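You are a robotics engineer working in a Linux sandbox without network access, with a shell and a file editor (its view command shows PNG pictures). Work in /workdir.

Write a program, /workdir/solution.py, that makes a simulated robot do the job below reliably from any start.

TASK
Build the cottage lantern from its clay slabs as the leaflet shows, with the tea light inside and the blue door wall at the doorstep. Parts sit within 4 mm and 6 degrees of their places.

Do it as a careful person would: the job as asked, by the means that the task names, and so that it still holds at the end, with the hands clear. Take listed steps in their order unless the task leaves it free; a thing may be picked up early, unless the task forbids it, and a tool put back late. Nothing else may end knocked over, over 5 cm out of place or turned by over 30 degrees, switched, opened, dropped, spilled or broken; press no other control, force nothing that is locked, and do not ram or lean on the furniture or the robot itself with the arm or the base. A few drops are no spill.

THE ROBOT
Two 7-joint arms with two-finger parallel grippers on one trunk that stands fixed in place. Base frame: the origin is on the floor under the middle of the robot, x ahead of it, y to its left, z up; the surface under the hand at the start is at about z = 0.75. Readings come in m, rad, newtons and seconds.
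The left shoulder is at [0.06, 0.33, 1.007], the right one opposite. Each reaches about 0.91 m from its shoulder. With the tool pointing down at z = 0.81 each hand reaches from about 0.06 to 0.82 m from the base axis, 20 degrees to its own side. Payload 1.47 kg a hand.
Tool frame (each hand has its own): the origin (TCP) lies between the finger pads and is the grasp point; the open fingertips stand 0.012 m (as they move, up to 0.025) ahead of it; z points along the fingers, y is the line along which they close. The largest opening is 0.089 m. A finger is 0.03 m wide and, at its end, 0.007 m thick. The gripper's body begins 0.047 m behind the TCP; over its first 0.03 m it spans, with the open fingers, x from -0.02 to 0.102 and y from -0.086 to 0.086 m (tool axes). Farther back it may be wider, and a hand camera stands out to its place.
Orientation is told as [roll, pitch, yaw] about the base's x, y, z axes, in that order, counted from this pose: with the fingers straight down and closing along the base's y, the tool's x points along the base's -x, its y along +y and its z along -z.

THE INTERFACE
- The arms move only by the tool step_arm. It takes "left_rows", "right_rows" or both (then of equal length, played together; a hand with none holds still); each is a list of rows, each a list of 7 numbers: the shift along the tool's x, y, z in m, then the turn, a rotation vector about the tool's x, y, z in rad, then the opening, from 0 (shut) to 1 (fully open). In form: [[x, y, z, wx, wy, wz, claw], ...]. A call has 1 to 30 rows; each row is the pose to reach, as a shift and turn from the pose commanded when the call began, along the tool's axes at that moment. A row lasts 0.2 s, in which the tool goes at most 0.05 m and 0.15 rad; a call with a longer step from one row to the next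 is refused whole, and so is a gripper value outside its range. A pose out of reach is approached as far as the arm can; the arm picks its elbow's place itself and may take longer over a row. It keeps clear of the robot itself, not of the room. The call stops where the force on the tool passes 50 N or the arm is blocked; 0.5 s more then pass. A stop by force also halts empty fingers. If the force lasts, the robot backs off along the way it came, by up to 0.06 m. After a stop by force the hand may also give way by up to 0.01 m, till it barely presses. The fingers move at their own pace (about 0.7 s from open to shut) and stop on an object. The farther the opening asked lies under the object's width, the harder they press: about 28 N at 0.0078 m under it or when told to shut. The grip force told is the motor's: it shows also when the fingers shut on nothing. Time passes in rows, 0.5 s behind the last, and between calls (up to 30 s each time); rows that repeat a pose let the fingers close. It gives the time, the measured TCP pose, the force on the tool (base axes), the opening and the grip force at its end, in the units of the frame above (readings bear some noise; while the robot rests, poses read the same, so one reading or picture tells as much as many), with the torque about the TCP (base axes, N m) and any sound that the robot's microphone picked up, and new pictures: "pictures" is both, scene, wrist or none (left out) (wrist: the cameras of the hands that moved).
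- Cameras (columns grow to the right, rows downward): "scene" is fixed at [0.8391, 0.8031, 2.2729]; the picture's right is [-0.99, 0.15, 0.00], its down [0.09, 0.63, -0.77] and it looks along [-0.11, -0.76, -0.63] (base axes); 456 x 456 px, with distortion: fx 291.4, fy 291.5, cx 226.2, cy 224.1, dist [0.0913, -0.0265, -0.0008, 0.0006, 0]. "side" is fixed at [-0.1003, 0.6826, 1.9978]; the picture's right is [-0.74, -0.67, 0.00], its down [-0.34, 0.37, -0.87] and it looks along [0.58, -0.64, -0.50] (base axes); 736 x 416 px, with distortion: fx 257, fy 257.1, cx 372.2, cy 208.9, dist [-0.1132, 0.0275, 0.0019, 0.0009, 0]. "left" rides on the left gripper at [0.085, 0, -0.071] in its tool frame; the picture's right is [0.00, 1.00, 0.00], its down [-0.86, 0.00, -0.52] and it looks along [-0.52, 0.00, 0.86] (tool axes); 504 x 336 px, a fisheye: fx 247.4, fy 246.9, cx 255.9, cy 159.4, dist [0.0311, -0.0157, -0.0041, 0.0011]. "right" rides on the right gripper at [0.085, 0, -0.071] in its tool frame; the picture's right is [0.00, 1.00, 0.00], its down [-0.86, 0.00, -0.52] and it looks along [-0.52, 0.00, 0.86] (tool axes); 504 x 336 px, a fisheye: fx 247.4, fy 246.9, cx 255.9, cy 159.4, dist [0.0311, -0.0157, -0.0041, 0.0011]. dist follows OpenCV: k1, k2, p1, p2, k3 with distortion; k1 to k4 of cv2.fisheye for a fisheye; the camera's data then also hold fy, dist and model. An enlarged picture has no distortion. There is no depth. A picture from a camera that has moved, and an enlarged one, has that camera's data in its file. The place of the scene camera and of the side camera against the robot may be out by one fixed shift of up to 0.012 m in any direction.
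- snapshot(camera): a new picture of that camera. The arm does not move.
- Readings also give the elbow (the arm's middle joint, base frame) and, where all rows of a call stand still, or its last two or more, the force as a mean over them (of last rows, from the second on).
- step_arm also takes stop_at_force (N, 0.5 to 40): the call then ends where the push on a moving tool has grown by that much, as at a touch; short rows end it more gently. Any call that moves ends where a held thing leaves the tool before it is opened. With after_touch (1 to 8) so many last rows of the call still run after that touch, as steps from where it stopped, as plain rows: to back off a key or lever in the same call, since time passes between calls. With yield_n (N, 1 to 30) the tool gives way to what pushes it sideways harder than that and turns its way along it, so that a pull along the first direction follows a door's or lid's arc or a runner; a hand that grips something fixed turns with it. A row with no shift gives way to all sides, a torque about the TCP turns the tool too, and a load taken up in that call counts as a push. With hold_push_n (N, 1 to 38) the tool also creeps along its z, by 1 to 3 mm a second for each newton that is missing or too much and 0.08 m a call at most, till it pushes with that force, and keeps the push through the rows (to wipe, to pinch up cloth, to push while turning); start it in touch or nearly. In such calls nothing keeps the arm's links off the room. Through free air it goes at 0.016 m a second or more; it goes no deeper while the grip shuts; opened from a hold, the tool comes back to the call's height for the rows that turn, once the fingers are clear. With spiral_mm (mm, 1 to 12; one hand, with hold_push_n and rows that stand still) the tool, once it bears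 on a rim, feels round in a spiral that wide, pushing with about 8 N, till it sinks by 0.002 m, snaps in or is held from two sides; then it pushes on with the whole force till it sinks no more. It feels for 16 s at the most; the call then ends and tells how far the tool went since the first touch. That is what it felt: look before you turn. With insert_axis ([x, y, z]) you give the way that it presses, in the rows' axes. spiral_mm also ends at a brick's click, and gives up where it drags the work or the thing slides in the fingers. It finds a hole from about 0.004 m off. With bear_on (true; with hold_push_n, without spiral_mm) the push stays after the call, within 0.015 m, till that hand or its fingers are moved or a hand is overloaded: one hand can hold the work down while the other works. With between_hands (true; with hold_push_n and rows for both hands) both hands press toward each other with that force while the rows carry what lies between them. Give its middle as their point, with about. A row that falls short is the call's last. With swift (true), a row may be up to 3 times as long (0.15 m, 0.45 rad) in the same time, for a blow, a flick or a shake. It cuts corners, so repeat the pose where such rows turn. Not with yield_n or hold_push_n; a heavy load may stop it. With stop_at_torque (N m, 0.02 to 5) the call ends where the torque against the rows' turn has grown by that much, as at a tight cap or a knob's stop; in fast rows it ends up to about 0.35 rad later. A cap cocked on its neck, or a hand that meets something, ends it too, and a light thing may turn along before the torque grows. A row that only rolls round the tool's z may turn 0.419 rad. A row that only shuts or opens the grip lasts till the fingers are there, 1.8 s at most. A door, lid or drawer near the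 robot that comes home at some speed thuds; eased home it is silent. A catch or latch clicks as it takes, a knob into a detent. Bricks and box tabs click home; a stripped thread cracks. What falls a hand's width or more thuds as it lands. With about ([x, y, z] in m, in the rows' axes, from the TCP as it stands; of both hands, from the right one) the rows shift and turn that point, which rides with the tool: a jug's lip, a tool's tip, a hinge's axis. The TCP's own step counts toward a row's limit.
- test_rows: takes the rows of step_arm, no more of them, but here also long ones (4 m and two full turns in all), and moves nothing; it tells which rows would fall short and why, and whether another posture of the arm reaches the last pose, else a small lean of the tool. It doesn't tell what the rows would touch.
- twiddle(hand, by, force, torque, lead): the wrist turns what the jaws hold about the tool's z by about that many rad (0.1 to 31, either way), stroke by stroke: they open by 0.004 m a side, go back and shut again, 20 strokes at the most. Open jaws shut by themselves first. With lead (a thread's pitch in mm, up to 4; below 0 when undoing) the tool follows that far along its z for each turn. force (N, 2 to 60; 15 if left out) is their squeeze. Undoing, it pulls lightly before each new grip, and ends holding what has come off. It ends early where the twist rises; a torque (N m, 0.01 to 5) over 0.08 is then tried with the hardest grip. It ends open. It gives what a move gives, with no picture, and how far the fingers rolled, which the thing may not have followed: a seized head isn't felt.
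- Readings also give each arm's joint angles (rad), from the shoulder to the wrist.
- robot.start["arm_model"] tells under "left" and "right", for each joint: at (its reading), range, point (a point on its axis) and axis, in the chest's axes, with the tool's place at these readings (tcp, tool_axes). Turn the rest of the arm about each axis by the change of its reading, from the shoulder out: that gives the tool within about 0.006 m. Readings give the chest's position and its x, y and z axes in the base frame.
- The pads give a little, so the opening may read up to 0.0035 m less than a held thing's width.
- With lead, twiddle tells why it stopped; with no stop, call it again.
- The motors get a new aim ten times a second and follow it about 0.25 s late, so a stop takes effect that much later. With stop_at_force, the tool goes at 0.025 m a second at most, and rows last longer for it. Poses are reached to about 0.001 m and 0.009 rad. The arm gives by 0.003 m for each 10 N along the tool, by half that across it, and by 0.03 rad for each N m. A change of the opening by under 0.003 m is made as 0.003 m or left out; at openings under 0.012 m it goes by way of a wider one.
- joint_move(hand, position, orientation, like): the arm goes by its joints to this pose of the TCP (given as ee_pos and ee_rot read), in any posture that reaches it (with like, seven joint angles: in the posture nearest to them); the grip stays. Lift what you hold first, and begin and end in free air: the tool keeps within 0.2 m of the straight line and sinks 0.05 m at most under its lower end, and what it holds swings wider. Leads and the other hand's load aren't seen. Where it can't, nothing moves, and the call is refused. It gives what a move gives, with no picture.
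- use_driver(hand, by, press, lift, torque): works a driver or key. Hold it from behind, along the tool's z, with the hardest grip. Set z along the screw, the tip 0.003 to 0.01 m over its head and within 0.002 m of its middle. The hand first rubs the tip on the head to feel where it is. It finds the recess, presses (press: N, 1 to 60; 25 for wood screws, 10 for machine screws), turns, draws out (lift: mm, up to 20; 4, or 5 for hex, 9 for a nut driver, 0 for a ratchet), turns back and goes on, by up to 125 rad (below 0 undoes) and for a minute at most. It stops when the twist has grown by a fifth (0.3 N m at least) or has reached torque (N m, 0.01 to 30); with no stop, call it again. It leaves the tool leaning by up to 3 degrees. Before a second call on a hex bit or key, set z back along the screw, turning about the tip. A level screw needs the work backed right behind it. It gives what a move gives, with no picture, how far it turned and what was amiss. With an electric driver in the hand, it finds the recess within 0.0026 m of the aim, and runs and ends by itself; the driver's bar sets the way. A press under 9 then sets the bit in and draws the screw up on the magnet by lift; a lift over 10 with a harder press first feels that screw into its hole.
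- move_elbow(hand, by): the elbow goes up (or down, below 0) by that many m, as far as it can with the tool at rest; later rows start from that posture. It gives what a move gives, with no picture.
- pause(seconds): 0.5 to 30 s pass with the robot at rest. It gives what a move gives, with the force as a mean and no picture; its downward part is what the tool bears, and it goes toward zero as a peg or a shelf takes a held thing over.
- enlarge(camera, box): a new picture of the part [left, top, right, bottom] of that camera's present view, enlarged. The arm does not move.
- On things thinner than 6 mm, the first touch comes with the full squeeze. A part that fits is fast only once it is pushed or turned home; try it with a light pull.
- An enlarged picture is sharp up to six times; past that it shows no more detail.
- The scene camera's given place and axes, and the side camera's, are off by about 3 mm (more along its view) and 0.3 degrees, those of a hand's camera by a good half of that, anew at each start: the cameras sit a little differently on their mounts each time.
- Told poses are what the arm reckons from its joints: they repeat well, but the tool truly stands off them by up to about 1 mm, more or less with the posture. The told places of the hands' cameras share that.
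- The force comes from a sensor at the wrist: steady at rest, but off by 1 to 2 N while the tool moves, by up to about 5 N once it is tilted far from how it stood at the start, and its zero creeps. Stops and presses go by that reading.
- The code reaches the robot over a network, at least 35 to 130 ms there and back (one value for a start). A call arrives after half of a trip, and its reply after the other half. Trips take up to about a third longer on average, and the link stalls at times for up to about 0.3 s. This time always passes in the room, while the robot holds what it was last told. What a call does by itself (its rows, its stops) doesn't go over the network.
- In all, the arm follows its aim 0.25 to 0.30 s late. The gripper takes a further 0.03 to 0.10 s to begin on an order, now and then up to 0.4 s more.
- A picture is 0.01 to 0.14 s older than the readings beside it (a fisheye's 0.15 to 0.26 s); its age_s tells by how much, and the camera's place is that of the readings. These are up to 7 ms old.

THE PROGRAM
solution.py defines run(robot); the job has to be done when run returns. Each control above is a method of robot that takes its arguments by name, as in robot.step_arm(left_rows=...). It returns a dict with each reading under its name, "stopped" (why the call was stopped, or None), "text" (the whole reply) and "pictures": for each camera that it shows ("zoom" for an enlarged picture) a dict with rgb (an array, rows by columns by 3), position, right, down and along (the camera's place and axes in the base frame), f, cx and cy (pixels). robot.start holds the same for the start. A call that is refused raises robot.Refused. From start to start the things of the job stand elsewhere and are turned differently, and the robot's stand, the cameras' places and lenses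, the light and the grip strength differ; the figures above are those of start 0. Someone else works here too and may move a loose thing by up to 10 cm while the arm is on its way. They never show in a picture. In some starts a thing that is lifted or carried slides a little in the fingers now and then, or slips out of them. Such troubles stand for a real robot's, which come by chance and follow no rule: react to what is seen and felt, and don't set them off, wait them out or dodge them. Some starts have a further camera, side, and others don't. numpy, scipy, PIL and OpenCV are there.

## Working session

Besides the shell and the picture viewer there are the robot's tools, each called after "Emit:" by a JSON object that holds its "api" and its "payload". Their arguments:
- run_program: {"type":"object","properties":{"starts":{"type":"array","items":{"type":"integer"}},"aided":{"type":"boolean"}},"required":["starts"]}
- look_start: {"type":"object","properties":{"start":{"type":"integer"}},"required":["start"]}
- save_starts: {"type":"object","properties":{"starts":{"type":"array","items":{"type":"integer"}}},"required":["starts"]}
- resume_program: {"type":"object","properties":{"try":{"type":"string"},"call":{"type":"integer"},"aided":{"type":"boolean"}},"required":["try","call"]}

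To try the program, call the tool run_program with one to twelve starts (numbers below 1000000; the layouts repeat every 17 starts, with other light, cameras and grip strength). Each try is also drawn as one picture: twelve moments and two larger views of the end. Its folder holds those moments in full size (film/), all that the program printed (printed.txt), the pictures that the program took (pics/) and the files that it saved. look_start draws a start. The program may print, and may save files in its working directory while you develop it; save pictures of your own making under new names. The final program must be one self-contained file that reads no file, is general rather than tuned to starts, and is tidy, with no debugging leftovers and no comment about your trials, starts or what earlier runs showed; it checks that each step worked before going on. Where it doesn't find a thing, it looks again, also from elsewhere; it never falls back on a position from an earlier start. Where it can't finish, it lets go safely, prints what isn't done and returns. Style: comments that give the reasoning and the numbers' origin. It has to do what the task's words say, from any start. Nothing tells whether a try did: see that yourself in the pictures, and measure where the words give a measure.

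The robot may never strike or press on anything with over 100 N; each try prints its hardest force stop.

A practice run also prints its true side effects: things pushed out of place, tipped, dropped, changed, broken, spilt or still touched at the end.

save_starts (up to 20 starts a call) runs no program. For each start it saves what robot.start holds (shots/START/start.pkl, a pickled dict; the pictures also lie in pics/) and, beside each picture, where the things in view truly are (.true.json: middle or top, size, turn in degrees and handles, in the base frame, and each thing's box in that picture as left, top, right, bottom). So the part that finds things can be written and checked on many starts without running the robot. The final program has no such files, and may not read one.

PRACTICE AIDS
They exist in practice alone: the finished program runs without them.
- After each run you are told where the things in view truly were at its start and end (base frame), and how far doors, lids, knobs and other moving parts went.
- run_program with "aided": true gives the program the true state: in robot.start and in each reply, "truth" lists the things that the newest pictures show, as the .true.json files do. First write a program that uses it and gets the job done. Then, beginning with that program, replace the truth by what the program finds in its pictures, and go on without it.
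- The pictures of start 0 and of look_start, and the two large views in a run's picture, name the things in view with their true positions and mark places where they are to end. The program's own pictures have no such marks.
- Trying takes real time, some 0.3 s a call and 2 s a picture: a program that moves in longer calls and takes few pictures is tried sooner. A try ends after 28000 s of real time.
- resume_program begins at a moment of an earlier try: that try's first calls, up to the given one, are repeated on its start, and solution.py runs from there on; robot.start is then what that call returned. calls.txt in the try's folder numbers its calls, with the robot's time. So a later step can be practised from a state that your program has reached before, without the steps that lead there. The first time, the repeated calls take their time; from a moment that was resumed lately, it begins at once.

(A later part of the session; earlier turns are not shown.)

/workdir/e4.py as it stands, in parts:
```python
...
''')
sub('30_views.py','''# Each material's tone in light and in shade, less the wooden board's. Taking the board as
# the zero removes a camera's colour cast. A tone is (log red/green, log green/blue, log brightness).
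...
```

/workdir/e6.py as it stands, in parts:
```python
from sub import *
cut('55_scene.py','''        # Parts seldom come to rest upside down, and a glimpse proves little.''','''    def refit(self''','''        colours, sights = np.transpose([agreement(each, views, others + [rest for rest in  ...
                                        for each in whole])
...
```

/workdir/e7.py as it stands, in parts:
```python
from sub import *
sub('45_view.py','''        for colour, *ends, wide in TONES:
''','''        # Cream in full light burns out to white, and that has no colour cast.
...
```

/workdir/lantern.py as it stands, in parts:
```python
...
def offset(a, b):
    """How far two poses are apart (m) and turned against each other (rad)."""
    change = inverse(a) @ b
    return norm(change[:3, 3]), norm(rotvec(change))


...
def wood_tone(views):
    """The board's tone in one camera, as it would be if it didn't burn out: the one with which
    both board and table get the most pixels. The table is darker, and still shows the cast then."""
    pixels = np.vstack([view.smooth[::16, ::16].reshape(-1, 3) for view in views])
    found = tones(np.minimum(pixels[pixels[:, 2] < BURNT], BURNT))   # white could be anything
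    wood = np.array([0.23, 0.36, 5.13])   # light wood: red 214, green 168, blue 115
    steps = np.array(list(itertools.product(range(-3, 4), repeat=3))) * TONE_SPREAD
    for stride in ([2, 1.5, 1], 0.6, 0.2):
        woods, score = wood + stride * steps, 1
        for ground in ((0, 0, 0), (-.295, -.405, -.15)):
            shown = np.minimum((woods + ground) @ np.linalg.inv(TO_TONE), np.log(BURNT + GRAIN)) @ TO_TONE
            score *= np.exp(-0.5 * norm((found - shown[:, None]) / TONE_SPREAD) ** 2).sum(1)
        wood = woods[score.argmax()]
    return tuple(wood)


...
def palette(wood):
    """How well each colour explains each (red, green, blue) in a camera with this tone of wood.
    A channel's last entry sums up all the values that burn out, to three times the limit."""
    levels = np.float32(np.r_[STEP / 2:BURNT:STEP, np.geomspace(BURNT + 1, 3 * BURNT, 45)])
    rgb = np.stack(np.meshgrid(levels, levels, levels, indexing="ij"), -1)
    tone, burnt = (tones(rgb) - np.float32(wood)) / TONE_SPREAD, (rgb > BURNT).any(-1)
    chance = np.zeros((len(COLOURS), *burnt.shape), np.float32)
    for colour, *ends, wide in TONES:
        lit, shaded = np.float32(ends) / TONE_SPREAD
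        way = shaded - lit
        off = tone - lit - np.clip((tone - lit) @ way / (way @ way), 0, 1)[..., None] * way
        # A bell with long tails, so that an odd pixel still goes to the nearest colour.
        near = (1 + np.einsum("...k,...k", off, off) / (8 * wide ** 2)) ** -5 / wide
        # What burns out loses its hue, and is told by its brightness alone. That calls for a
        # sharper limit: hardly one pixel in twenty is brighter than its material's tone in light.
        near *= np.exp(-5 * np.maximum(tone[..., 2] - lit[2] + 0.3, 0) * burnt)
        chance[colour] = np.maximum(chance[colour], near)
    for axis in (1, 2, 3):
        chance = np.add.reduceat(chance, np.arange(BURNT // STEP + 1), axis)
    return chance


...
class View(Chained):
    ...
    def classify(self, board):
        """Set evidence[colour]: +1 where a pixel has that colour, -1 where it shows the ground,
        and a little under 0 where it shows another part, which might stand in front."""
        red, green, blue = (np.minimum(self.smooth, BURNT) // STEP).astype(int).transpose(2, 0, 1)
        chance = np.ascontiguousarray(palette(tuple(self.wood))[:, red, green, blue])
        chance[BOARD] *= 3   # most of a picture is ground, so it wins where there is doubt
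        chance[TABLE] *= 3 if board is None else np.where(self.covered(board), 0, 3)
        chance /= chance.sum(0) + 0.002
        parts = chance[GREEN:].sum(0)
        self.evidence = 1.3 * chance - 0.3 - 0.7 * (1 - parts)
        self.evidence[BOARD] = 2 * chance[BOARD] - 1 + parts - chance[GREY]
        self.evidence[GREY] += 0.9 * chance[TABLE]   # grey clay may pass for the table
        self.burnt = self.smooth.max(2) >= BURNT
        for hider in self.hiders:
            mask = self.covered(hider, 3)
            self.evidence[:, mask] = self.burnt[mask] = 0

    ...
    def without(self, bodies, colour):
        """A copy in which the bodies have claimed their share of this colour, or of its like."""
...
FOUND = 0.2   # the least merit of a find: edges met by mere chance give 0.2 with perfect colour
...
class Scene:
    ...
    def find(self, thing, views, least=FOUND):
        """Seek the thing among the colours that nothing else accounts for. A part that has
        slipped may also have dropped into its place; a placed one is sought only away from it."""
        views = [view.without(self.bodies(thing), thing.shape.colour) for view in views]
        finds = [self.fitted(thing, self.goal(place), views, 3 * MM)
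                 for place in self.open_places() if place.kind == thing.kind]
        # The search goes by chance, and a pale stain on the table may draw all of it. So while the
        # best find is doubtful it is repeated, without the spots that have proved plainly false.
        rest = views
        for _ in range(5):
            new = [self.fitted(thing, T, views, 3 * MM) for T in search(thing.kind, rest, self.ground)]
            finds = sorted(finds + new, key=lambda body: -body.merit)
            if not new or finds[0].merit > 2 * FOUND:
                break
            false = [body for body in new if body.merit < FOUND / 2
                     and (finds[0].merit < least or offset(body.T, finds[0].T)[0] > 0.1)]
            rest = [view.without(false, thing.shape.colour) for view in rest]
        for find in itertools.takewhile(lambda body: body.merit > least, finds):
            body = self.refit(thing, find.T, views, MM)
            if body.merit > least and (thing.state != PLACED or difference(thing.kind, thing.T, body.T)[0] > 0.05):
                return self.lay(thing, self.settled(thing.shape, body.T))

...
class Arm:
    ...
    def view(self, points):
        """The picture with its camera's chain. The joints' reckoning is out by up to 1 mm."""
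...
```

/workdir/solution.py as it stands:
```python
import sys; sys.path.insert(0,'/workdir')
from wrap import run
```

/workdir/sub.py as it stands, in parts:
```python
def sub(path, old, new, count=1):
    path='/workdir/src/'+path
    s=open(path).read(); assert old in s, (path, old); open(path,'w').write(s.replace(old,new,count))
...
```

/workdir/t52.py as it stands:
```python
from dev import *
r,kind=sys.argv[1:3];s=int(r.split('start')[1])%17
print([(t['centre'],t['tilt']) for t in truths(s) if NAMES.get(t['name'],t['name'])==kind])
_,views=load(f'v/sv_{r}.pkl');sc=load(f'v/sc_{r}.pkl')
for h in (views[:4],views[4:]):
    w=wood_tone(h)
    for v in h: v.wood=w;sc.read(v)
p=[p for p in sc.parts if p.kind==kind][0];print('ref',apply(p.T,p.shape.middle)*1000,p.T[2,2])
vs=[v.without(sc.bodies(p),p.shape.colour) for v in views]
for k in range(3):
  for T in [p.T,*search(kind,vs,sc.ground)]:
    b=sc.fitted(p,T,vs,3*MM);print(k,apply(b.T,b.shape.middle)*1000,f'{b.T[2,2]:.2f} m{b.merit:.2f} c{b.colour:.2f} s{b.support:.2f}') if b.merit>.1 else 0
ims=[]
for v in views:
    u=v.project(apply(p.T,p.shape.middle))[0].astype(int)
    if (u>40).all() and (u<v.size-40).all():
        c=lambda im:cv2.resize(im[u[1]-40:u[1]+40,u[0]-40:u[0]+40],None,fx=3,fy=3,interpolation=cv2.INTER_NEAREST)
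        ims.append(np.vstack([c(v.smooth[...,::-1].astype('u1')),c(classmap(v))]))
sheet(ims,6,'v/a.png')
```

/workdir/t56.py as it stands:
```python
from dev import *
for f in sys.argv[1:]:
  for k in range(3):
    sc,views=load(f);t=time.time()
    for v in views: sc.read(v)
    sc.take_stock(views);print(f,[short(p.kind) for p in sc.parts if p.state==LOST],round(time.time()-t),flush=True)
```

```bash
cd /workdir; export OMP_NUM_THREADS=1; python3 t52.py 020_start1 'ridge beam' | head -14; python3 t52.py 025_start1010 'ridge beam' | head -10; grep -h "beam" runs/020_start1/log.txt | head -8 | cut -c1-150;  grep -h -A1 "beam take" runs/020_start1/log.txt | cut -c1-150; cp v/a.png v/b.png; python3 t52.py 020_start1 'ridge beam' >/dev/null
```

```text
[([0.347, 0.253, 0.757], 90)]
ref [349.03 253.41 760.2 ] 0.6888833201114904
0 [347.12 254.98 757.18] 0.34 m0.31 c0.75 s0.41
0 [348.4  254.66 757.67] -0.06 m0.39 c0.78 s0.51
0 [352.93 252.78 766.26] 0.94 m0.26 c0.73 s0.35
1 [347.12 254.98 757.18] 0.34 m0.31 c0.75 s0.41
1 [348.3  254.66 757.58] -0.06 m0.39 c0.79 s0.51
1 [353.5  252.26 767.02] 0.95 m0.30 c0.73 s0.40
1 [353.59 254.37 753.54] -1.00 m0.10 c0.80 s0.34
2 [347.12 254.98 757.18] 0.34 m0.31 c0.75 s0.41
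2 [347.97 254.73 757.46] -0.03 m0.40 c0.79 s0.52
2 [350.16 253.73 761.68] 0.68 m0.15 c0.73 s0.39
[([0.392, -0.107, 0.778], 0)]
ref [ 391.19 -106.2   776.85] 0.9999999999910604
0 [ 391.72 -105.41  776.02] 0.99 m0.41 c0.81 s0.53
0 [ 391.74 -105.37  776.07] 0.99 m0.41 c0.81 s0.53
0 [ 393.54 -103.74  781.86] -0.97 m0.20 c0.67 s0.37
0 [ 386.8  -105.62  768.9 ] -0.15 m0.23 c0.61 s0.34
1 [ 391.72 -105.41  776.02] 0.99 m0.41 c0.81 s0.53
1 [ 391.8  -105.22  776.24] 0.99 m0.42 c0.82 s0.54
1 [ 393.16 -103.68  779.6 ] -0.97 m0.21 c0.71 s0.36
1 [ 396.15 -105.16  766.43] 0.06 m0.26 c0.63 s0.37
[294] beam take:r c10.1 t0 w23 at [349. 217. 779.] 3s
[303] beam hand over:l c6.4 t47 w14 at [ 430.    9. 1016.] 2s
[314] beam place:l c0.3 t0 w14 at [550.  71. 901.] 0s
[319]   lower beam 1 nudge [0. 0.] to [ 1.1 -0.   2.6] F [ 1. -0.  1.] 
[322]   check beam s0.73/722 placed [-1.6 -0.7  1.3]
[294] beam take:r c10.1 t0 w23 at [349. 217. 779.] 3s
[299]   refit s0.64 c0.93 moved 0.7 0.7d [-0.2 -1.8  0.8]
```

View /workdir/v/a.png

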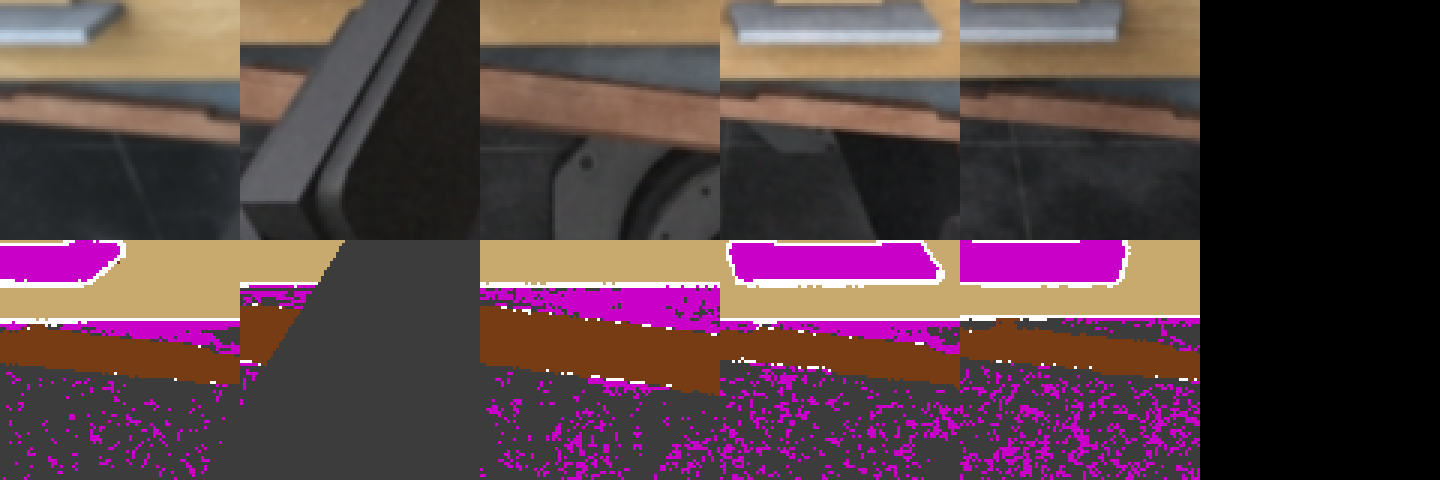

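```bash
cd /workdir; python3 - <<'E'
from sub import *
sub('45_view.py','palette(tuple(self.wood))','palette(self.wood)')
sub('30_views.py','''    for stride in ([2, 1.5, 1], 0.6, 0.2):
''','''    for stride in ([2, 1.5, 1], 0.6, 0.2):   # ever finer grids
''')
sub('30_views.py','''(-.295, -.405, -.15)):
''','''(-.295, -.405, -.15)):   # the usual tones of board and table
''')
sub('30_views.py','''    """How well each colour explains each (red, green, blue) in a camera with this tone of wood.
    A channel's last entry sums up all the values that burn out, to three times the limit."""
''','''    """A table of how well each colour explains each (red, green, blue) in a camera with this tone
    of wood. A channel's last entry sums up all the values that burn out, to three times the limit."""
''')
sub('55_scene.py','''            false = [body for body in new if body.merit < FOUND / 2
                     and (finds[0].merit < least or offset(body.T, finds[0].T)[0] > 0.1)]
            rest = [view.without(false, thing.shape.colour) for view in rest]
''','''            duds = [body for body in new if body.merit < FOUND / 2
                    and (finds[0].merit < least or offset(body.T, finds[0].T)[0] > 0.1)]
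            rest = [view.without(duds, thing.shape.colour) for view in rest]
''')
E
sh build.sh; awk 'length>118{print FNR": "length}' lantern.py; cp lantern.py solution.py; cp lantern.py v/final_032.py; grep -n -i "open(\|start [0-9]\|trial\|debug\|TODO\|import " solution.py; python3 t56.py runs/031_start89/140stock.pkl | head -1; python3 -c "print([(s,s%17) for s in range(20000,20017)])"
```

```text
15:import copy
16:import itertools
17:from collections import namedtuple
18:from functools import cached_property, lru_cache, reduce
20:import cv2
21:import numpy as np
22:from scipy.spatial import ConvexHull
23:from scipy.spatial.transform import Rotation
1371:    def open(self, width):
1926:            arm.open(FULL_WIDTH)
1974:        arm.open(leg.opening)
1996:        arm.open(0)
1998:            arm.open(leg.opening)
2005:            giver.open(giver.pinch + 12 * MM)
2067:        arm.open(leg.opening)
runs/031_start89/140stock.pkl [] 13
[(20000, 8), (20001, 9), (20002, 10), (20003, 11), (20004, 12), (20005, 13), (20006, 14), (20007, 15), (20008, 16), (20009, 0), (20010, 1), (20011, 2), (20012, 3), (20013, 4), (20014, 5), (20015, 6), (20016, 7)]
Traceback (most recent call last):
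  File "/workdir/t56.py", line 6, in <module>
    sc.take_stock(views);print(f,[short(p.kind) for p in sc.parts if p.state==LOST],round(time.time()-t),flush=True)
                         ~~~~~^^^^^^^^^^^^^^^^^^^^^^^^^^^^^^^^^^^^^^^^^^^^^^^^^^^^^^^^^^^^^^^^^^^^^^^^^^^^^^^^^^^^^^
BrokenPipeError: [Errno 32] Broken pipe
Exception ignored on flushing sys.stdout:
BrokenPipeError: [Errno 32] Broken pipe
```

Emit:
{"api": "run_program", "payload": {"starts": [20000,20001,20002,20003,20004,20005,20006,20007,20008]}}

```text
start 20000: the program ran to its end; ended at 851 s after 453 calls; force stops 0; side effects: none; picture: runs/032_start20000/film.png
truly, at the start (base frame, m): green floor slab middle [0.685, -0.02, 0.773], turned -90.0 degrees; battery tea light middle [0.484, -0.313, 0.778], turned 62.0 degrees; brown corner post middle [0.682, -0.416, 0.806], turned -166.0 degrees; brown corner post middle [0.533, -0.486, 0.762], turned -3.0 degrees; brown corner post middle [0.598, -0.178, 0.806], turned 97.0 degrees; brown corner post middle [0.576, -0.383, 0.806], turned -64.0 degrees; door wall middle [0.6, 0.175, 0.779], turned -90.0 degrees; long grey wall middle [0.53, 0.175, 0.779], turned -90.0 degrees; short grey wall middle [0.53, 0.305, 0.779], turned -90.0 degrees; short grey wall middle [0.6, 0.305, 0.779], turned -90.0 degrees; window wall middle [0.67, 0.175, 0.779], turned -90.0 degrees; window wall middle [0.74, 0.175, 0.779], turned -90.0 degrees; gable wall middle [0.67, 0.305, 0.795], turned -90.0 degrees; gable wall middle [0.74, 0.305, 0.795], turned -90.0 degrees; ridge beam middle [0.499, 0.091, 0.778], turned 92.0 degrees; crested roof piece middle [0.72, -0.18, 0.795], turned -90.0 degrees
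truly, at the end (base frame, m): green floor slab middle [0.685, -0.02, 0.773], turned -90.0 degrees; battery tea light middle [0.685, -0.02, 0.796], turned -152.0 degrees; brown corner post middle [0.643, 0.042, 0.812], turned 90.0 degrees; brown corner post middle [0.643, -0.082, 0.812], turned -90.0 degrees; brown corner post middle [0.727, 0.042, 0.812], turned 0.0 degrees; brown corner post middle [0.727, -0.082, 0.812], turned -90.0 degrees; door wall middle [0.644, -0.019, 0.801], turned -90.0 degrees; long grey wall middle [0.727, -0.02, 0.801], turned -90.0 degrees; short grey wall middle [0.686, -0.081, 0.801], turned -180.0 degrees; short grey wall middle [0.686, 0.042, 0.801], turned 180.0 degrees; window wall middle [0.727, -0.02, 0.839], turned -90.0 degrees; window wall middle [0.644, -0.02, 0.839], turned -90.0 degrees; gable wall middle [0.685, -0.082, 0.855], turned 0.0 degrees; gable wall middle [0.686, 0.043, 0.855], turned 0.0 degrees; ridge beam middle [0.686, -0.019, 0.891], turned 90.0 degrees; crested roof piece middle [0.686, 0.036, 0.887], turned -90.0 degrees
Looking again: the corner post isn't where it was
The lantern is built.

start 20001: the program ran to its end; ended at 704 s after 379 calls; force stops 0; side effects: none; picture: runs/032_start20001/film.png
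truly, at the start (base frame, m): green floor slab middle [0.487, -0.071, 0.773], turned 96.0 degrees; battery tea light middle [0.361, -0.241, 0.778], turned 33.0 degrees; brown corner post middle [0.543, -0.555, 0.762], turned 136.0 degrees; brown corner post middle [0.477, -0.551, 0.796], turned -48.0 degrees; brown corner post middle [0.609, -0.514, 0.796], turned 28.0 degrees; brown corner post middle [0.375, -0.408, 0.806], turned -8.0 degrees; door wall middle [0.437, 0.099, 0.779], turned -90.0 degrees; long grey wall middle [0.367, 0.099, 0.779], turned -90.0 degrees; short grey wall middle [0.368, 0.229, 0.779], turned -90.0 degrees; short grey wall middle [0.438, 0.229, 0.779], turned -90.0 degrees; window wall middle [0.507, 0.098, 0.779], turned -90.0 degrees; window wall middle [0.577, 0.098, 0.779], turned -90.0 degrees; gable wall middle [0.508, 0.228, 0.795], turned -90.0 degrees; gable wall middle [0.578, 0.228, 0.795], turned -90.0 degrees; ridge beam middle [0.371, -0.096, 0.778], turned -90.0 degrees; crested roof piece middle [0.555, -0.257, 0.795], turned -90.0 degrees
truly, at the end (base frame, m): green floor slab middle [0.487, -0.071, 0.773], turned 96.0 degrees; battery tea light middle [0.487, -0.071, 0.796], turned -119.0 degrees; brown corner post middle [0.439, -0.013, 0.812], turned 96.0 degrees; brown corner post middle [0.535, -0.128, 0.812], turned -84.0 degrees; brown corner post middle [0.523, -0.005, 0.812], turned 6.0 degrees; brown corner post middle [0.451, -0.137, 0.812], turned -174.0 degrees; door wall middle [0.529, -0.067, 0.801], turned 96.0 degrees; long grey wall middle [0.445, -0.075, 0.801], turned 96.0 degrees; short grey wall middle [0.493, -0.132, 0.801], turned 6.0 degrees; short grey wall middle [0.481, -0.01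, 0.801], turned -175.0 degrees; window wall middle [0.529, -0.067, 0.839], turned -84.0 degrees; window wall middle [0.445, -0.075, 0.839], turned -84.0 degrees; gable wall middle [0.481, -0.009, 0.855], turned -174.0 degrees; gable wall middle [0.494, -0.133, 0.855], turned -174.0 degrees; ridge beam middle [0.488, -0.071, 0.891], turned 96.0 degrees; crested roof piece middle [0.482, -0.015, 0.887], turned 96.0 degrees
The lantern is built.

start 20002: the program ran to its end; ended at 733 s after 397 calls; force stops 0; side effects: none; picture: runs/032_start20002/film.png
truly, at the start (base frame, m): green floor slab middle [0.549, -0.04, 0.773], turned -104.0 degrees; battery tea light middle [0.367, -0.279, 0.774], turned -90.0 degrees; brown corner post middle [0.388, -0.129, 0.806], turned 154.0 degrees; brown corner post middle [0.433, -0.503, 0.762], turned -119.0 degrees; brown corner post middle [0.491, -0.272, 0.806], turned -113.0 degrees; brown corner post middle [0.6, -0.43, 0.806], turned 25.0 degrees; door wall middle [0.496, 0.158, 0.779], turned -90.0 degrees; long grey wall middle [0.426, 0.158, 0.779], turned -90.0 degrees; short grey wall middle [0.425, 0.288, 0.779], turned -90.0 degrees; short grey wall middle [0.495, 0.288, 0.779], turned -90.0 degrees; window wall middle [0.566, 0.158, 0.779], turned -90.0 degrees; window wall middle [0.636, 0.159, 0.779], turned -90.0 degrees; gable wall middle [0.565, 0.288, 0.795], turned -90.0 degrees; gable wall middle [0.635, 0.289, 0.795], turned -90.0 degrees; ridge beam middle [0.432, -0.037, 0.778], turned -90.0 degrees; crested roof piece middle [0.618, -0.196, 0.795], turned -90.0 degrees
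truly, at the end (base frame, m): green floor slab middle [0.549, -0.04, 0.773], turned -104.0 degrees; battery tea light middle [0.55, -0.04, 0.796], turned -162.0 degrees; brown corner post middle [0.604, 0.011, 0.812], turned -13.0 degrees; brown corner post middle [0.494, -0.09, 0.812], turned -104.0 degrees; brown corner post middle [0.575, -0.11, 0.812], turned -104.0 degrees; brown corner post middle [0.523, 0.031, 0.812], turned 76.0 degrees; door wall middle [0.508, -0.029, 0.801], turned -104.0 degrees; long grey wall middle [0.59, -0.049, 0.801], turned 76.0 degrees; short grey wall middle [0.564, 0.021, 0.801], turned -14.0 degrees; short grey wall middle [0.535, -0.1, 0.801], turned 166.0 degrees; window wall middle [0.508, -0.03, 0.839], turned -104.0 degrees; window wall middle [0.59, -0.049, 0.839], turned 76.0 degrees; gable wall middle [0.534, -0.1, 0.855], turned 166.0 degrees; gable wall middle [0.563, 0.021, 0.855], turned -14.0 degrees; ridge beam middle [0.549, -0.039, 0.891], turned 76.0 degrees; crested roof piece middle [0.562, 0.015, 0.887], turned 76.0 degrees
The lantern is built.

start 20003: the program ran to its end; ended at 866 s after 478 calls; force stops 0; side effects: none; picture: runs/032_start20003/film.png
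truly, at the start (base frame, m): green floor slab middle [0.578, -0.053, 0.773], turned -90.0 degrees; battery tea light middle [0.42, -0.309, 0.778], turned -162.0 degrees; brown corner post middle [0.541, -0.51, 0.762], turned -180.0 degrees; brown corner post middle [0.493, -0.399, 0.806], turned -12.0 degrees; brown corner post middle [0.472, -0.52, 0.762], turned -178.0 degrees; brown corner post middle [0.665, -0.533, 0.762], turned -176.0 degrees; door wall middle [0.492, 0.142, 0.779], turned -90.0 degrees; long grey wall middle [0.422, 0.141, 0.779], turned -90.0 degrees; short grey wall middle [0.421, 0.271, 0.779], turned -90.0 degrees; short grey wall middle [0.491, 0.272, 0.779], turned -90.0 degrees; window wall middle [0.562, 0.142, 0.779], turned -90.0 degrees; window wall middle [0.632, 0.142, 0.779], turned -90.0 degrees; gable wall middle [0.561, 0.272, 0.795], turned -90.0 degrees; gable wall middle [0.631, 0.272, 0.795], turned -90.0 degrees; ridge beam middle [0.436, -0.08, 0.778], turned -96.0 degrees; crested roof piece middle [0.614, -0.213, 0.795], turned -90.0 degrees
truly, at the end (base frame, m): green floor slab middle [0.579, -0.053, 0.773], turned -90.0 degrees; battery tea light middle [0.579, -0.053, 0.796], turned -99.0 degrees; brown corner post middle [0.537, -0.115, 0.812], turned -180.0 degrees; brown corner post middle [0.621, -0.115, 0.812], turned -90.0 degrees; brown corner post middle [0.62, 0.009, 0.812], turned 91.0 degrees; brown corner post middle [0.536, 0.009, 0.812], turned 90.0 degrees; door wall middle [0.537, -0.053, 0.801], turned -89.0 degrees; long grey wall middle [0.621, -0.053, 0.801], turned -90.0 degrees; short grey wall middle [0.58, -0.115, 0.801], turned -180.0 degrees; short grey wall middle [0.579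, 0.009, 0.801], turned 1.0 degrees; window wall middle [0.621, -0.052, 0.839], turned -90.0 degrees; window wall middle [0.537, -0.053, 0.839], turned -90.0 degrees; gable wall middle [0.58, -0.115, 0.855], turned 0.0 degrees; gable wall middle [0.578, 0.009, 0.855], turned 0.0 degrees; ridge beam middle [0.579, -0.052, 0.891], turned -89.0 degrees; crested roof piece middle [0.579, 0.004, 0.887], turned 91.0 degrees
Looking again: the corner post has slipped out of the fingers
The lantern is built.

start 20004: the program ran to its end; ended at 787 s after 444 calls; force stops 0; side effects: none; picture: runs/032_start20004/film.png
truly, at the start (base frame, m): green floor slab middle [0.648, -0.029, 0.773], turned 101.0 degrees; battery tea light middle [0.466, -0.173, 0.774], turned -39.0 degrees; brown corner post middle [0.652, -0.481, 0.762], turned 165.0 degrees; brown corner post middle [0.487, -0.052, 0.806], turned -76.0 degrees; brown corner post middle [0.578, -0.4, 0.806], turned 142.0 degrees; brown corner post middle [0.522, -0.407, 0.806], turned -80.0 degrees; door wall middle [0.6, 0.175, 0.779], turned -90.0 degrees; long grey wall middle [0.53, 0.175, 0.779], turned -90.0 degrees; short grey wall middle [0.53, 0.305, 0.779], turned -90.0 degrees; short grey wall middle [0.6, 0.305, 0.779], turned -90.0 degrees; window wall middle [0.67, 0.175, 0.779], turned -90.0 degrees; window wall middle [0.74, 0.175, 0.779], turned -90.0 degrees; gable wall middle [0.67, 0.305, 0.795], turned -90.0 degrees; gable wall middle [0.74, 0.305, 0.795], turned -90.0 degrees; ridge beam middle [0.535, -0.02, 0.778], turned -90.0 degrees; crested roof piece middle [0.72, -0.18, 0.795], turned -90.0 degrees
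truly, at the end (base frame, m): green floor slab middle [0.648, -0.029, 0.773], turned 101.0 degrees; battery tea light middle [0.648, -0.029, 0.796], turned -173.0 degrees; brown corner post middle [0.595, 0.024, 0.812], turned -169.0 degrees; brown corner post middle [0.678, 0.04, 0.812], turned 11.0 degrees; brown corner post middle [0.619, -0.098, 0.812], turned -169.0 degrees; brown corner post middle [0.701, -0.082, 0.812], turned -79.0 degrees; door wall middle [0.69, -0.022, 0.801], turned -80.0 degrees; long grey wall middle [0.607, -0.038, 0.801], turned -79.0 degrees; short grey wall middle [0.66, -0.09, 0.801], turned -169.0 degrees; short grey wall middle [0.637, 0.032, 0.801], turned 11.0 degrees; window wall middle [0.69, -0.021, 0.839], turned -79.0 degrees; window wall middle [0.608, -0.038, 0.839], turned -79.0 degrees; gable wall middle [0.66, -0.091, 0.855], turned 11.0 degrees; gable wall middle [0.637, 0.033, 0.855], turned 11.0 degrees; ridge beam middle [0.649, -0.031, 0.891], turned -80.0 degrees; crested roof piece middle [0.639, 0.025, 0.887], turned -80.0 degrees
Looking again: the crested roof has slipped out of the fingers
The lantern is built.

start 20005: the program ran to its end; ended at 702 s after 392 calls; force stops 0; side effects: none; picture: runs/032_start20005/film.png
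truly, at the start (base frame, m): green floor slab middle [0.621, 0.007, 0.773], turned -91.0 degrees; battery tea light middle [0.44, -0.252, 0.778], turned -174.0 degrees; brown corner post middle [0.493, -0.273, 0.806], turned -166.0 degrees; brown corner post middle [0.514, 0.036, 0.806], turned -131.0 degrees; brown corner post middle [0.45, -0.333, 0.806], turned -115.0 degrees; brown corner post middle [0.69, -0.315, 0.806], turned -61.0 degrees; door wall middle [0.539, 0.203, 0.779], turned -91.0 degrees; long grey wall middle [0.469, 0.204, 0.779], turned -91.0 degrees; short grey wall middle [0.47, 0.334, 0.779], turned -91.0 degrees; short grey wall middle [0.54, 0.333, 0.779], turned -91.0 degrees; window wall middle [0.609, 0.202, 0.779], turned -91.0 degrees; window wall middle [0.679, 0.201, 0.779], turned -91.0 degrees; gable wall middle [0.61, 0.332, 0.795], turned -91.0 degrees; gable wall middle [0.68, 0.331, 0.795], turned -91.0 degrees; ridge beam middle [0.471, 0.009, 0.778], turned -91.0 degrees; crested roof piece middle [0.654, -0.154, 0.795], turned -91.0 degrees
truly, at the end (base frame, m): green floor slab middle [0.621, 0.007, 0.773], turned -91.0 degrees; battery tea light middle [0.621, 0.007, 0.796], turned -73.0 degrees; brown corner post middle [0.58, 0.069, 0.812], turned 89.0 degrees; brown corner post middle [0.664, 0.068, 0.812], turned -1.0 degrees; brown corner post middle [0.579, -0.055, 0.812], turned 179.0 degrees; brown corner post middle [0.663, -0.056, 0.812], turned -91.0 degrees; door wall middle [0.579, 0.008, 0.801], turned -91.0 degrees; long grey wall middle [0.664, 0.006, 0.801], turned 89.0 degrees; short grey wall middle [0.623, 0.068, 0.801], turned -1.0 degrees; short grey wall middle [0.621, -0.056, 0.801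], turned 179.0 degrees; window wall middle [0.664, 0.006, 0.839], turned -91.0 degrees; window wall middle [0.58, 0.007, 0.839], turned -91.0 degrees; gable wall middle [0.622, 0.069, 0.855], turned 179.0 degrees; gable wall middle [0.621, -0.055, 0.855], turned -1.0 degrees; ridge beam middle [0.622, 0.006, 0.891], turned 90.0 degrees; crested roof piece middle [0.622, -0.048, 0.887], turned -90.0 degrees
Looking again: the crested roof isn't where it was
The lantern is built.

start 20006: the program ran to its end; ended at 804 s after 464 calls; force stops 0; side effects: none; picture: runs/032_start20006/film.png
truly, at the start (base frame, m): green floor slab middle [0.622, -0.074, 0.773], turned -90.0 degrees; battery tea light middle [0.419, -0.249, 0.778], turned -105.0 degrees; brown corner post middle [0.423, 0.054, 0.806], turned -64.0 degrees; brown corner post middle [0.775, -0.359, 0.796], turned 108.0 degrees; brown corner post middle [0.524, -0.463, 0.806], turned -131.0 degrees; brown corner post middle [0.452, -0.438, 0.806], turned 156.0 degrees; door wall middle [0.538, 0.122, 0.779], turned -90.0 degrees; long grey wall middle [0.468, 0.122, 0.779], turned -90.0 degrees; short grey wall middle [0.469, 0.252, 0.779], turned -90.0 degrees; short grey wall middle [0.539, 0.252, 0.779], turned -90.0 degrees; window wall middle [0.608, 0.121, 0.779], turned -90.0 degrees; window wall middle [0.678, 0.121, 0.779], turned -90.0 degrees; gable wall middle [0.609, 0.251, 0.795], turned -90.0 degrees; gable wall middle [0.679, 0.251, 0.795], turned -90.0 degrees; ridge beam middle [0.472, -0.073, 0.778], turned -90.0 degrees; crested roof piece middle [0.656, -0.234, 0.795], turned -90.0 degrees
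truly, at the end (base frame, m): green floor slab middle [0.622, -0.074, 0.773], turned -90.0 degrees; battery tea light middle [0.622, -0.073, 0.796], turned 176.0 degrees; brown corner post middle [0.664, -0.136, 0.812], turned -90.0 degrees; brown corner post middle [0.58, -0.136, 0.812], turned 179.0 degrees; brown corner post middle [0.58, -0.012, 0.812], turned 89.0 degrees; brown corner post middle [0.665, -0.012, 0.812], turned 0.0 degrees; door wall middle [0.58, -0.074, 0.801], turned -90.0 degrees; long grey wall middle [0.664, -0.073, 0.801], turned -90.0 degrees; short grey wall middle [0.623, -0.012, 0.801], turned 0.0 degrees; short grey wall middle [0.622, -0.136, 0.801], turned 180.0 degrees; window wall middle [0.665, -0.074, 0.839], turned -90.0 degrees; window wall middle [0.58, -0.074, 0.839], turned -90.0 degrees; gable wall middle [0.623, -0.012, 0.855], turned -180.0 degrees; gable wall middle [0.622, -0.136, 0.855], turned 180.0 degrees; ridge beam middle [0.622, -0.074, 0.891], turned -90.0 degrees; crested roof piece middle [0.622, -0.129, 0.887], turned -90.0 degrees
Looking again: the gable wall doesn't go down
Looking again: the crested roof has slipped out of the fingers
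The lantern is built.

start 20007: the program ran to its end; ended at 777 s after 421 calls; force stops 0; side effects: none; picture: runs/032_start20007/film.png
truly, at the start (base frame, m): green floor slab middle [0.622, 0.005, 0.773], turned -89.0 degrees; battery tea light middle [0.408, -0.215, 0.774], turned -178.0 degrees; brown corner post middle [0.52, -0.184, 0.806], turned -44.0 degrees; brown corner post middle [0.512, -0.01, 0.806], turned 45.0 degrees; brown corner post middle [0.546, -0.438, 0.796], turned 91.0 degrees; brown corner post middle [0.645, -0.31, 0.806], turned -95.0 degrees; door wall middle [0.535, 0.199, 0.779], turned -89.0 degrees; long grey wall middle [0.465, 0.199, 0.779], turned -89.0 degrees; short grey wall middle [0.464, 0.329, 0.779], turned -89.0 degrees; short grey wall middle [0.534, 0.329, 0.779], turned -89.0 degrees; window wall middle [0.605, 0.2, 0.779], turned -89.0 degrees; window wall middle [0.675, 0.201, 0.779], turned -89.0 degrees; gable wall middle [0.604, 0.33, 0.795], turned -89.0 degrees; gable wall middle [0.674, 0.331, 0.795], turned -89.0 degrees; ridge beam middle [0.472, 0.004, 0.778], turned -89.0 degrees; crested roof piece middle [0.659, -0.154, 0.795], turned -89.0 degrees
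truly, at the end (base frame, m): green floor slab middle [0.622, 0.005, 0.773], turned -89.0 degrees; battery tea light middle [0.623, 0.005, 0.796], turned 115.0 degrees; brown corner post middle [0.665, -0.057, 0.812], turned -89.0 degrees; brown corner post middle [0.664, 0.068, 0.812], turned 1.0 degrees; brown corner post middle [0.58, 0.067, 0.812], turned 91.0 degrees; brown corner post middle [0.581, -0.057, 0.812], turned -179.0 degrees; door wall middle [0.58, 0.005, 0.801], turned -90.0 degrees; long grey wall middle [0.665, 0.005, 0.801], turned 91.0 degrees; short grey wall middle [0.624, -0.057, 0.801], turned 0.0 degrees; short grey wall middle [0.623, 0.067, 0.801], turned 1.0 degrees; window wall middle [0.665, 0.005, 0.839], turned -89.0 degrees; window wall middle [0.58, 0.004, 0.839], turned -89.0 degrees; gable wall middle [0.622, 0.068, 0.855], turned 1.0 degrees; gable wall middle [0.624, -0.057, 0.855], turned 1.0 degrees; ridge beam middle [0.623, 0.004, 0.891], turned -89.0 degrees; crested roof piece middle [0.624, -0.05, 0.887], turned 91.0 degrees
Looking again: the chimney roof has slipped out of the fingers
The lantern is built.

start 20008: the program ran to its end; ended at 707 s after 378 calls; force stops 0; side effects: none; picture: runs/032_start20008/film.png
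truly, at the start (base frame, m): green floor slab middle [0.505, 0.02, 0.773], turned 2.0 degrees; battery tea light middle [0.31, -0.083, 0.773], turned -161.0 degrees; brown corner post middle [0.338, 0.043, 0.806], turned 2.0 degrees; brown corner post middle [0.431, -0.253, 0.806], turned -83.0 degrees; brown corner post middle [0.581, -0.1, 0.806], turned -96.0 degrees; brown corner post middle [0.507, -0.455, 0.762], turned -178.0 degrees; door wall middle [0.441, 0.199, 0.779], turned -89.0 degrees; long grey wall middle [0.371, 0.198, 0.779], turned -89.0 degrees; short grey wall middle [0.369, 0.328, 0.779], turned -89.0 degrees; short grey wall middle [0.439, 0.329, 0.779], turned -89.0 degrees; window wall middle [0.511, 0.2, 0.779], turned -89.0 degrees; window wall middle [0.581, 0.201, 0.779], turned -89.0 degrees; gable wall middle [0.509, 0.33, 0.795], turned -89.0 degrees; gable wall middle [0.579, 0.331, 0.795], turned -89.0 degrees; ridge beam middle [0.378, 0.003, 0.778], turned -89.0 degrees; crested roof piece middle [0.364, -0.297, 0.795], turned 9.0 degrees
truly, at the end (base frame, m): green floor slab middle [0.505, 0.02, 0.773], turned 1.0 degrees; battery tea light middle [0.506, 0.02, 0.796], turned 87.0 degrees; brown corner post middle [0.566, 0.063, 0.812], turned 1.0 degrees; brown corner post middle [0.444, -0.024, 0.812], turned -179.0 degrees; brown corner post middle [0.568, -0.021, 0.812], turned -89.0 degrees; brown corner post middle [0.442, 0.06, 0.812], turned -178.0 degrees; door wall middle [0.507, -0.022, 0.801], turned 2.0 degrees; long grey wall middle [0.505, 0.062, 0.801], turned -179.0 degrees; short grey wall middle [0.567, 0.022, 0.801], turned 91.0 degrees; short grey wall middle [0.443, 0.018, 0.801], turned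 91.0 degrees; window wall middle [0.507, -0.023, 0.839], turned 2.0 degrees; window wall middle [0.505, 0.062, 0.839], turned -179.0 degrees; gable wall middle [0.568, 0.021, 0.855], turned -89.0 degrees; gable wall middle [0.444, 0.019, 0.855], turned 92.0 degrees; ridge beam middle [0.506, 0.02, 0.891], turned -179.0 degrees; crested roof piece middle [0.45, 0.019, 0.887], turned -179.0 degrees
The lantern is built.
```

```bash
cd /workdir && cmp solution.py v/final_032.py && echo same && ls -d */ | head -30 && cat fin.py && cat t36.py
```

```text
same
__pycache__/
pics/
runs/
shots/
src/
start0/
v/
"""for each run: the check picture after the pot, and the middle of a last survey picture"""
from dev import *
ims=[]
for r in sys.argv[1:]:
    F=sorted(glob.glob(f'runs/{r}/pics/*zoom.png'),key=lambda f:int(os.path.basename(f).split('_')[0]))
    for f in (F[-4],):
        im=cv2.imread(f);im=cv2.resize(im,None,fx=330/max(im.shape),fy=330/max(im.shape),interpolation=cv2.INTER_AREA);cv2.putText(im,r,(3,14),0,.5,(255,255,0),1);ims.append(im)
sheet(ims,4,'v/a.png')
"""measure the roofs and the pot against the slab, from the last pictures of a try"""
from dev import *
def measure(run,x,y,yaw):
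    F=sorted(glob.glob(f'runs/{run}/pics/*zoom.png'),key=lambda f:int(os.path.basename(f).split('_')[0]))[-9:]
    pics=[loadpic(f[:-4]) for f in F]
    site=Link(shift([x,y,.782])@turn(Z*yaw*DEG),[1,1,1,.2,.2,.5])
    slab=Body(SHAPES['floor slab'],site);parts=[]
    for step in leaflet_steps():
        for pl in step:
            b=Body(SHAPES[pl.kind],site,Link(pl.T,[.5,.5,.3,.5,.5,.5] if pl.T[2,3]<.06 else [4,4,4,6,6,6]));b.kind=pl.kind;b.pl=pl;parts.append(b)
    m=[Link(np.eye(4),[3,3,3,.3,.3,.3]) for _ in range(3)]
    V=[View(p,[Link(campose(p),[.6,.6,.6,.1,.1,.1]),m[(k+3)//4]]) for k,p in enumerate(pics)]
    wood=[wood_tone(V[1:5]),wood_tone(V[5:])]
    for k,v in enumerate(V): v.wood=wood[k>4];v.classify(None)
    keep=[b.chain[1].slack for b in parts]
    for b in parts: b.chain[1].slack=None
    fit([slab,*parts],V,reach=4*MM,cameras=True)
    for b,s in zip(parts,keep): b.chain[1].slack=s
    fit([slab,*parts],V,reach=3*MM,cameras=True)
    o=[]
    for b in parts[-4:]:
        d=difference(b.kind,b.pl.T,b.chain[1].T);o.append(f"{d[0]*1000:.1f}mm {((apply(b.chain[1].T,b.shape.middle)-apply(b.pl.T,b.shape.middle))*1000).round(1)} {d[1]/DEG:.1f}d")
    print(run,' | '.join(o),flush=True)
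for a in sys.argv[2:]:
    s,x,y,yaw=a.split(',');measure(f'{sys.argv[1]}_start{s}',float(x),float(y),float(yaw))
```

```bash
cd /workdir && python3 fin.py 032_start20000 032_start20001 032_start20002 032_start20003 032_start20004 032_start20005 032_start20006 032_start20007 032_start20008 && timeout 550 python3 t36.py 032 20000,.685,-.02,-90 20001,.487,-.071,96 20002,.549,-.04,-104 20003,.579,-.053,-90 20004,.648,-.029,101 20005,.621,.007,-91 20006,.622,-.074,-90 20007,.622,.005,-89 20008,.505,.02,1
```

```text
032_start20000 2.1mm [-0.5 -0.   2.1] 0.3d | 2.0mm [-0.4  0.7  1.8] 0.3d | 2.5mm [0.3 0.3 2.5] 0.4d | 2.4mm [0.  1.3 2. ] 0.4d
032_start20001 1.7mm [ 0.6 -1.   1.2] 0.3d | 1.9mm [ 0.8 -0.9  1.5] 0.3d | 1.5mm [ 0.6 -0.8  1.2] 0.2d | 1.9mm [ 0.7 -1.   1.5] 0.2d
032_start20002 2.0mm [ 0. -0.  2.] 0.6d | 2.0mm [-0.2 -0.1  2. ] 0.4d | 1.8mm [ 0.5 -0.2  1.7] 0.4d | 2.1mm [ 0.5 -0.3  2. ] 0.6d
032_start20003 2.4mm [-1.6  1.3  1.2] 0.4d | 2.2mm [-1.6  0.7  1.4] 0.5d | 2.0mm [-1.1  0.9  1.5] 0.2d | 2.0mm [-0.7  0.3  1.8] 0.2d
032_start20004 1.9mm [-0.6 -0.9  1.6] 0.5d | 2.4mm [-0.1  0.4  2.4] 0.4d | 2.1mm [-0.3 -0.4  2.1] 0.8d | 2.6mm [-0.3 -0.8  2.5] 0.4d
032_start20005 1.6mm [0.1 1.1 1.1] 0.2d | 1.6mm [-0.3  0.9  1.4] 0.4d | 1.6mm [0.6 0.9 1.1] 0.2d | 1.4mm [0.2 1.  1. ] 1.0d
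032_start20006 1.4mm [-0.   0.5  1.3] 0.1d | 1.5mm [-0.6  0.9  1. ] 0.2d | 1.6mm [-0.5  0.8  1.3] 0.3d | 1.7mm [-0.6  1.1  1.2] 0.3d
032_start20007 1.6mm [0.4 0.8 1.3] 0.3d | 1.7mm [0.6 0.4 1.5] 0.3d | 1.4mm [0.4 0.6 1.2] 0.3d | 1.7mm [0.5 0.7 1.5] 0.5d
032_start20008 2.1mm [0.3 1.4 1.6] 0.8d | 2.9mm [0.2 2.5 1.5] 1.0d | 2.3mm [0.  1.9 1.3] 0.8d | 3.2mm [0.5 2.4 2. ] 0.5d
```

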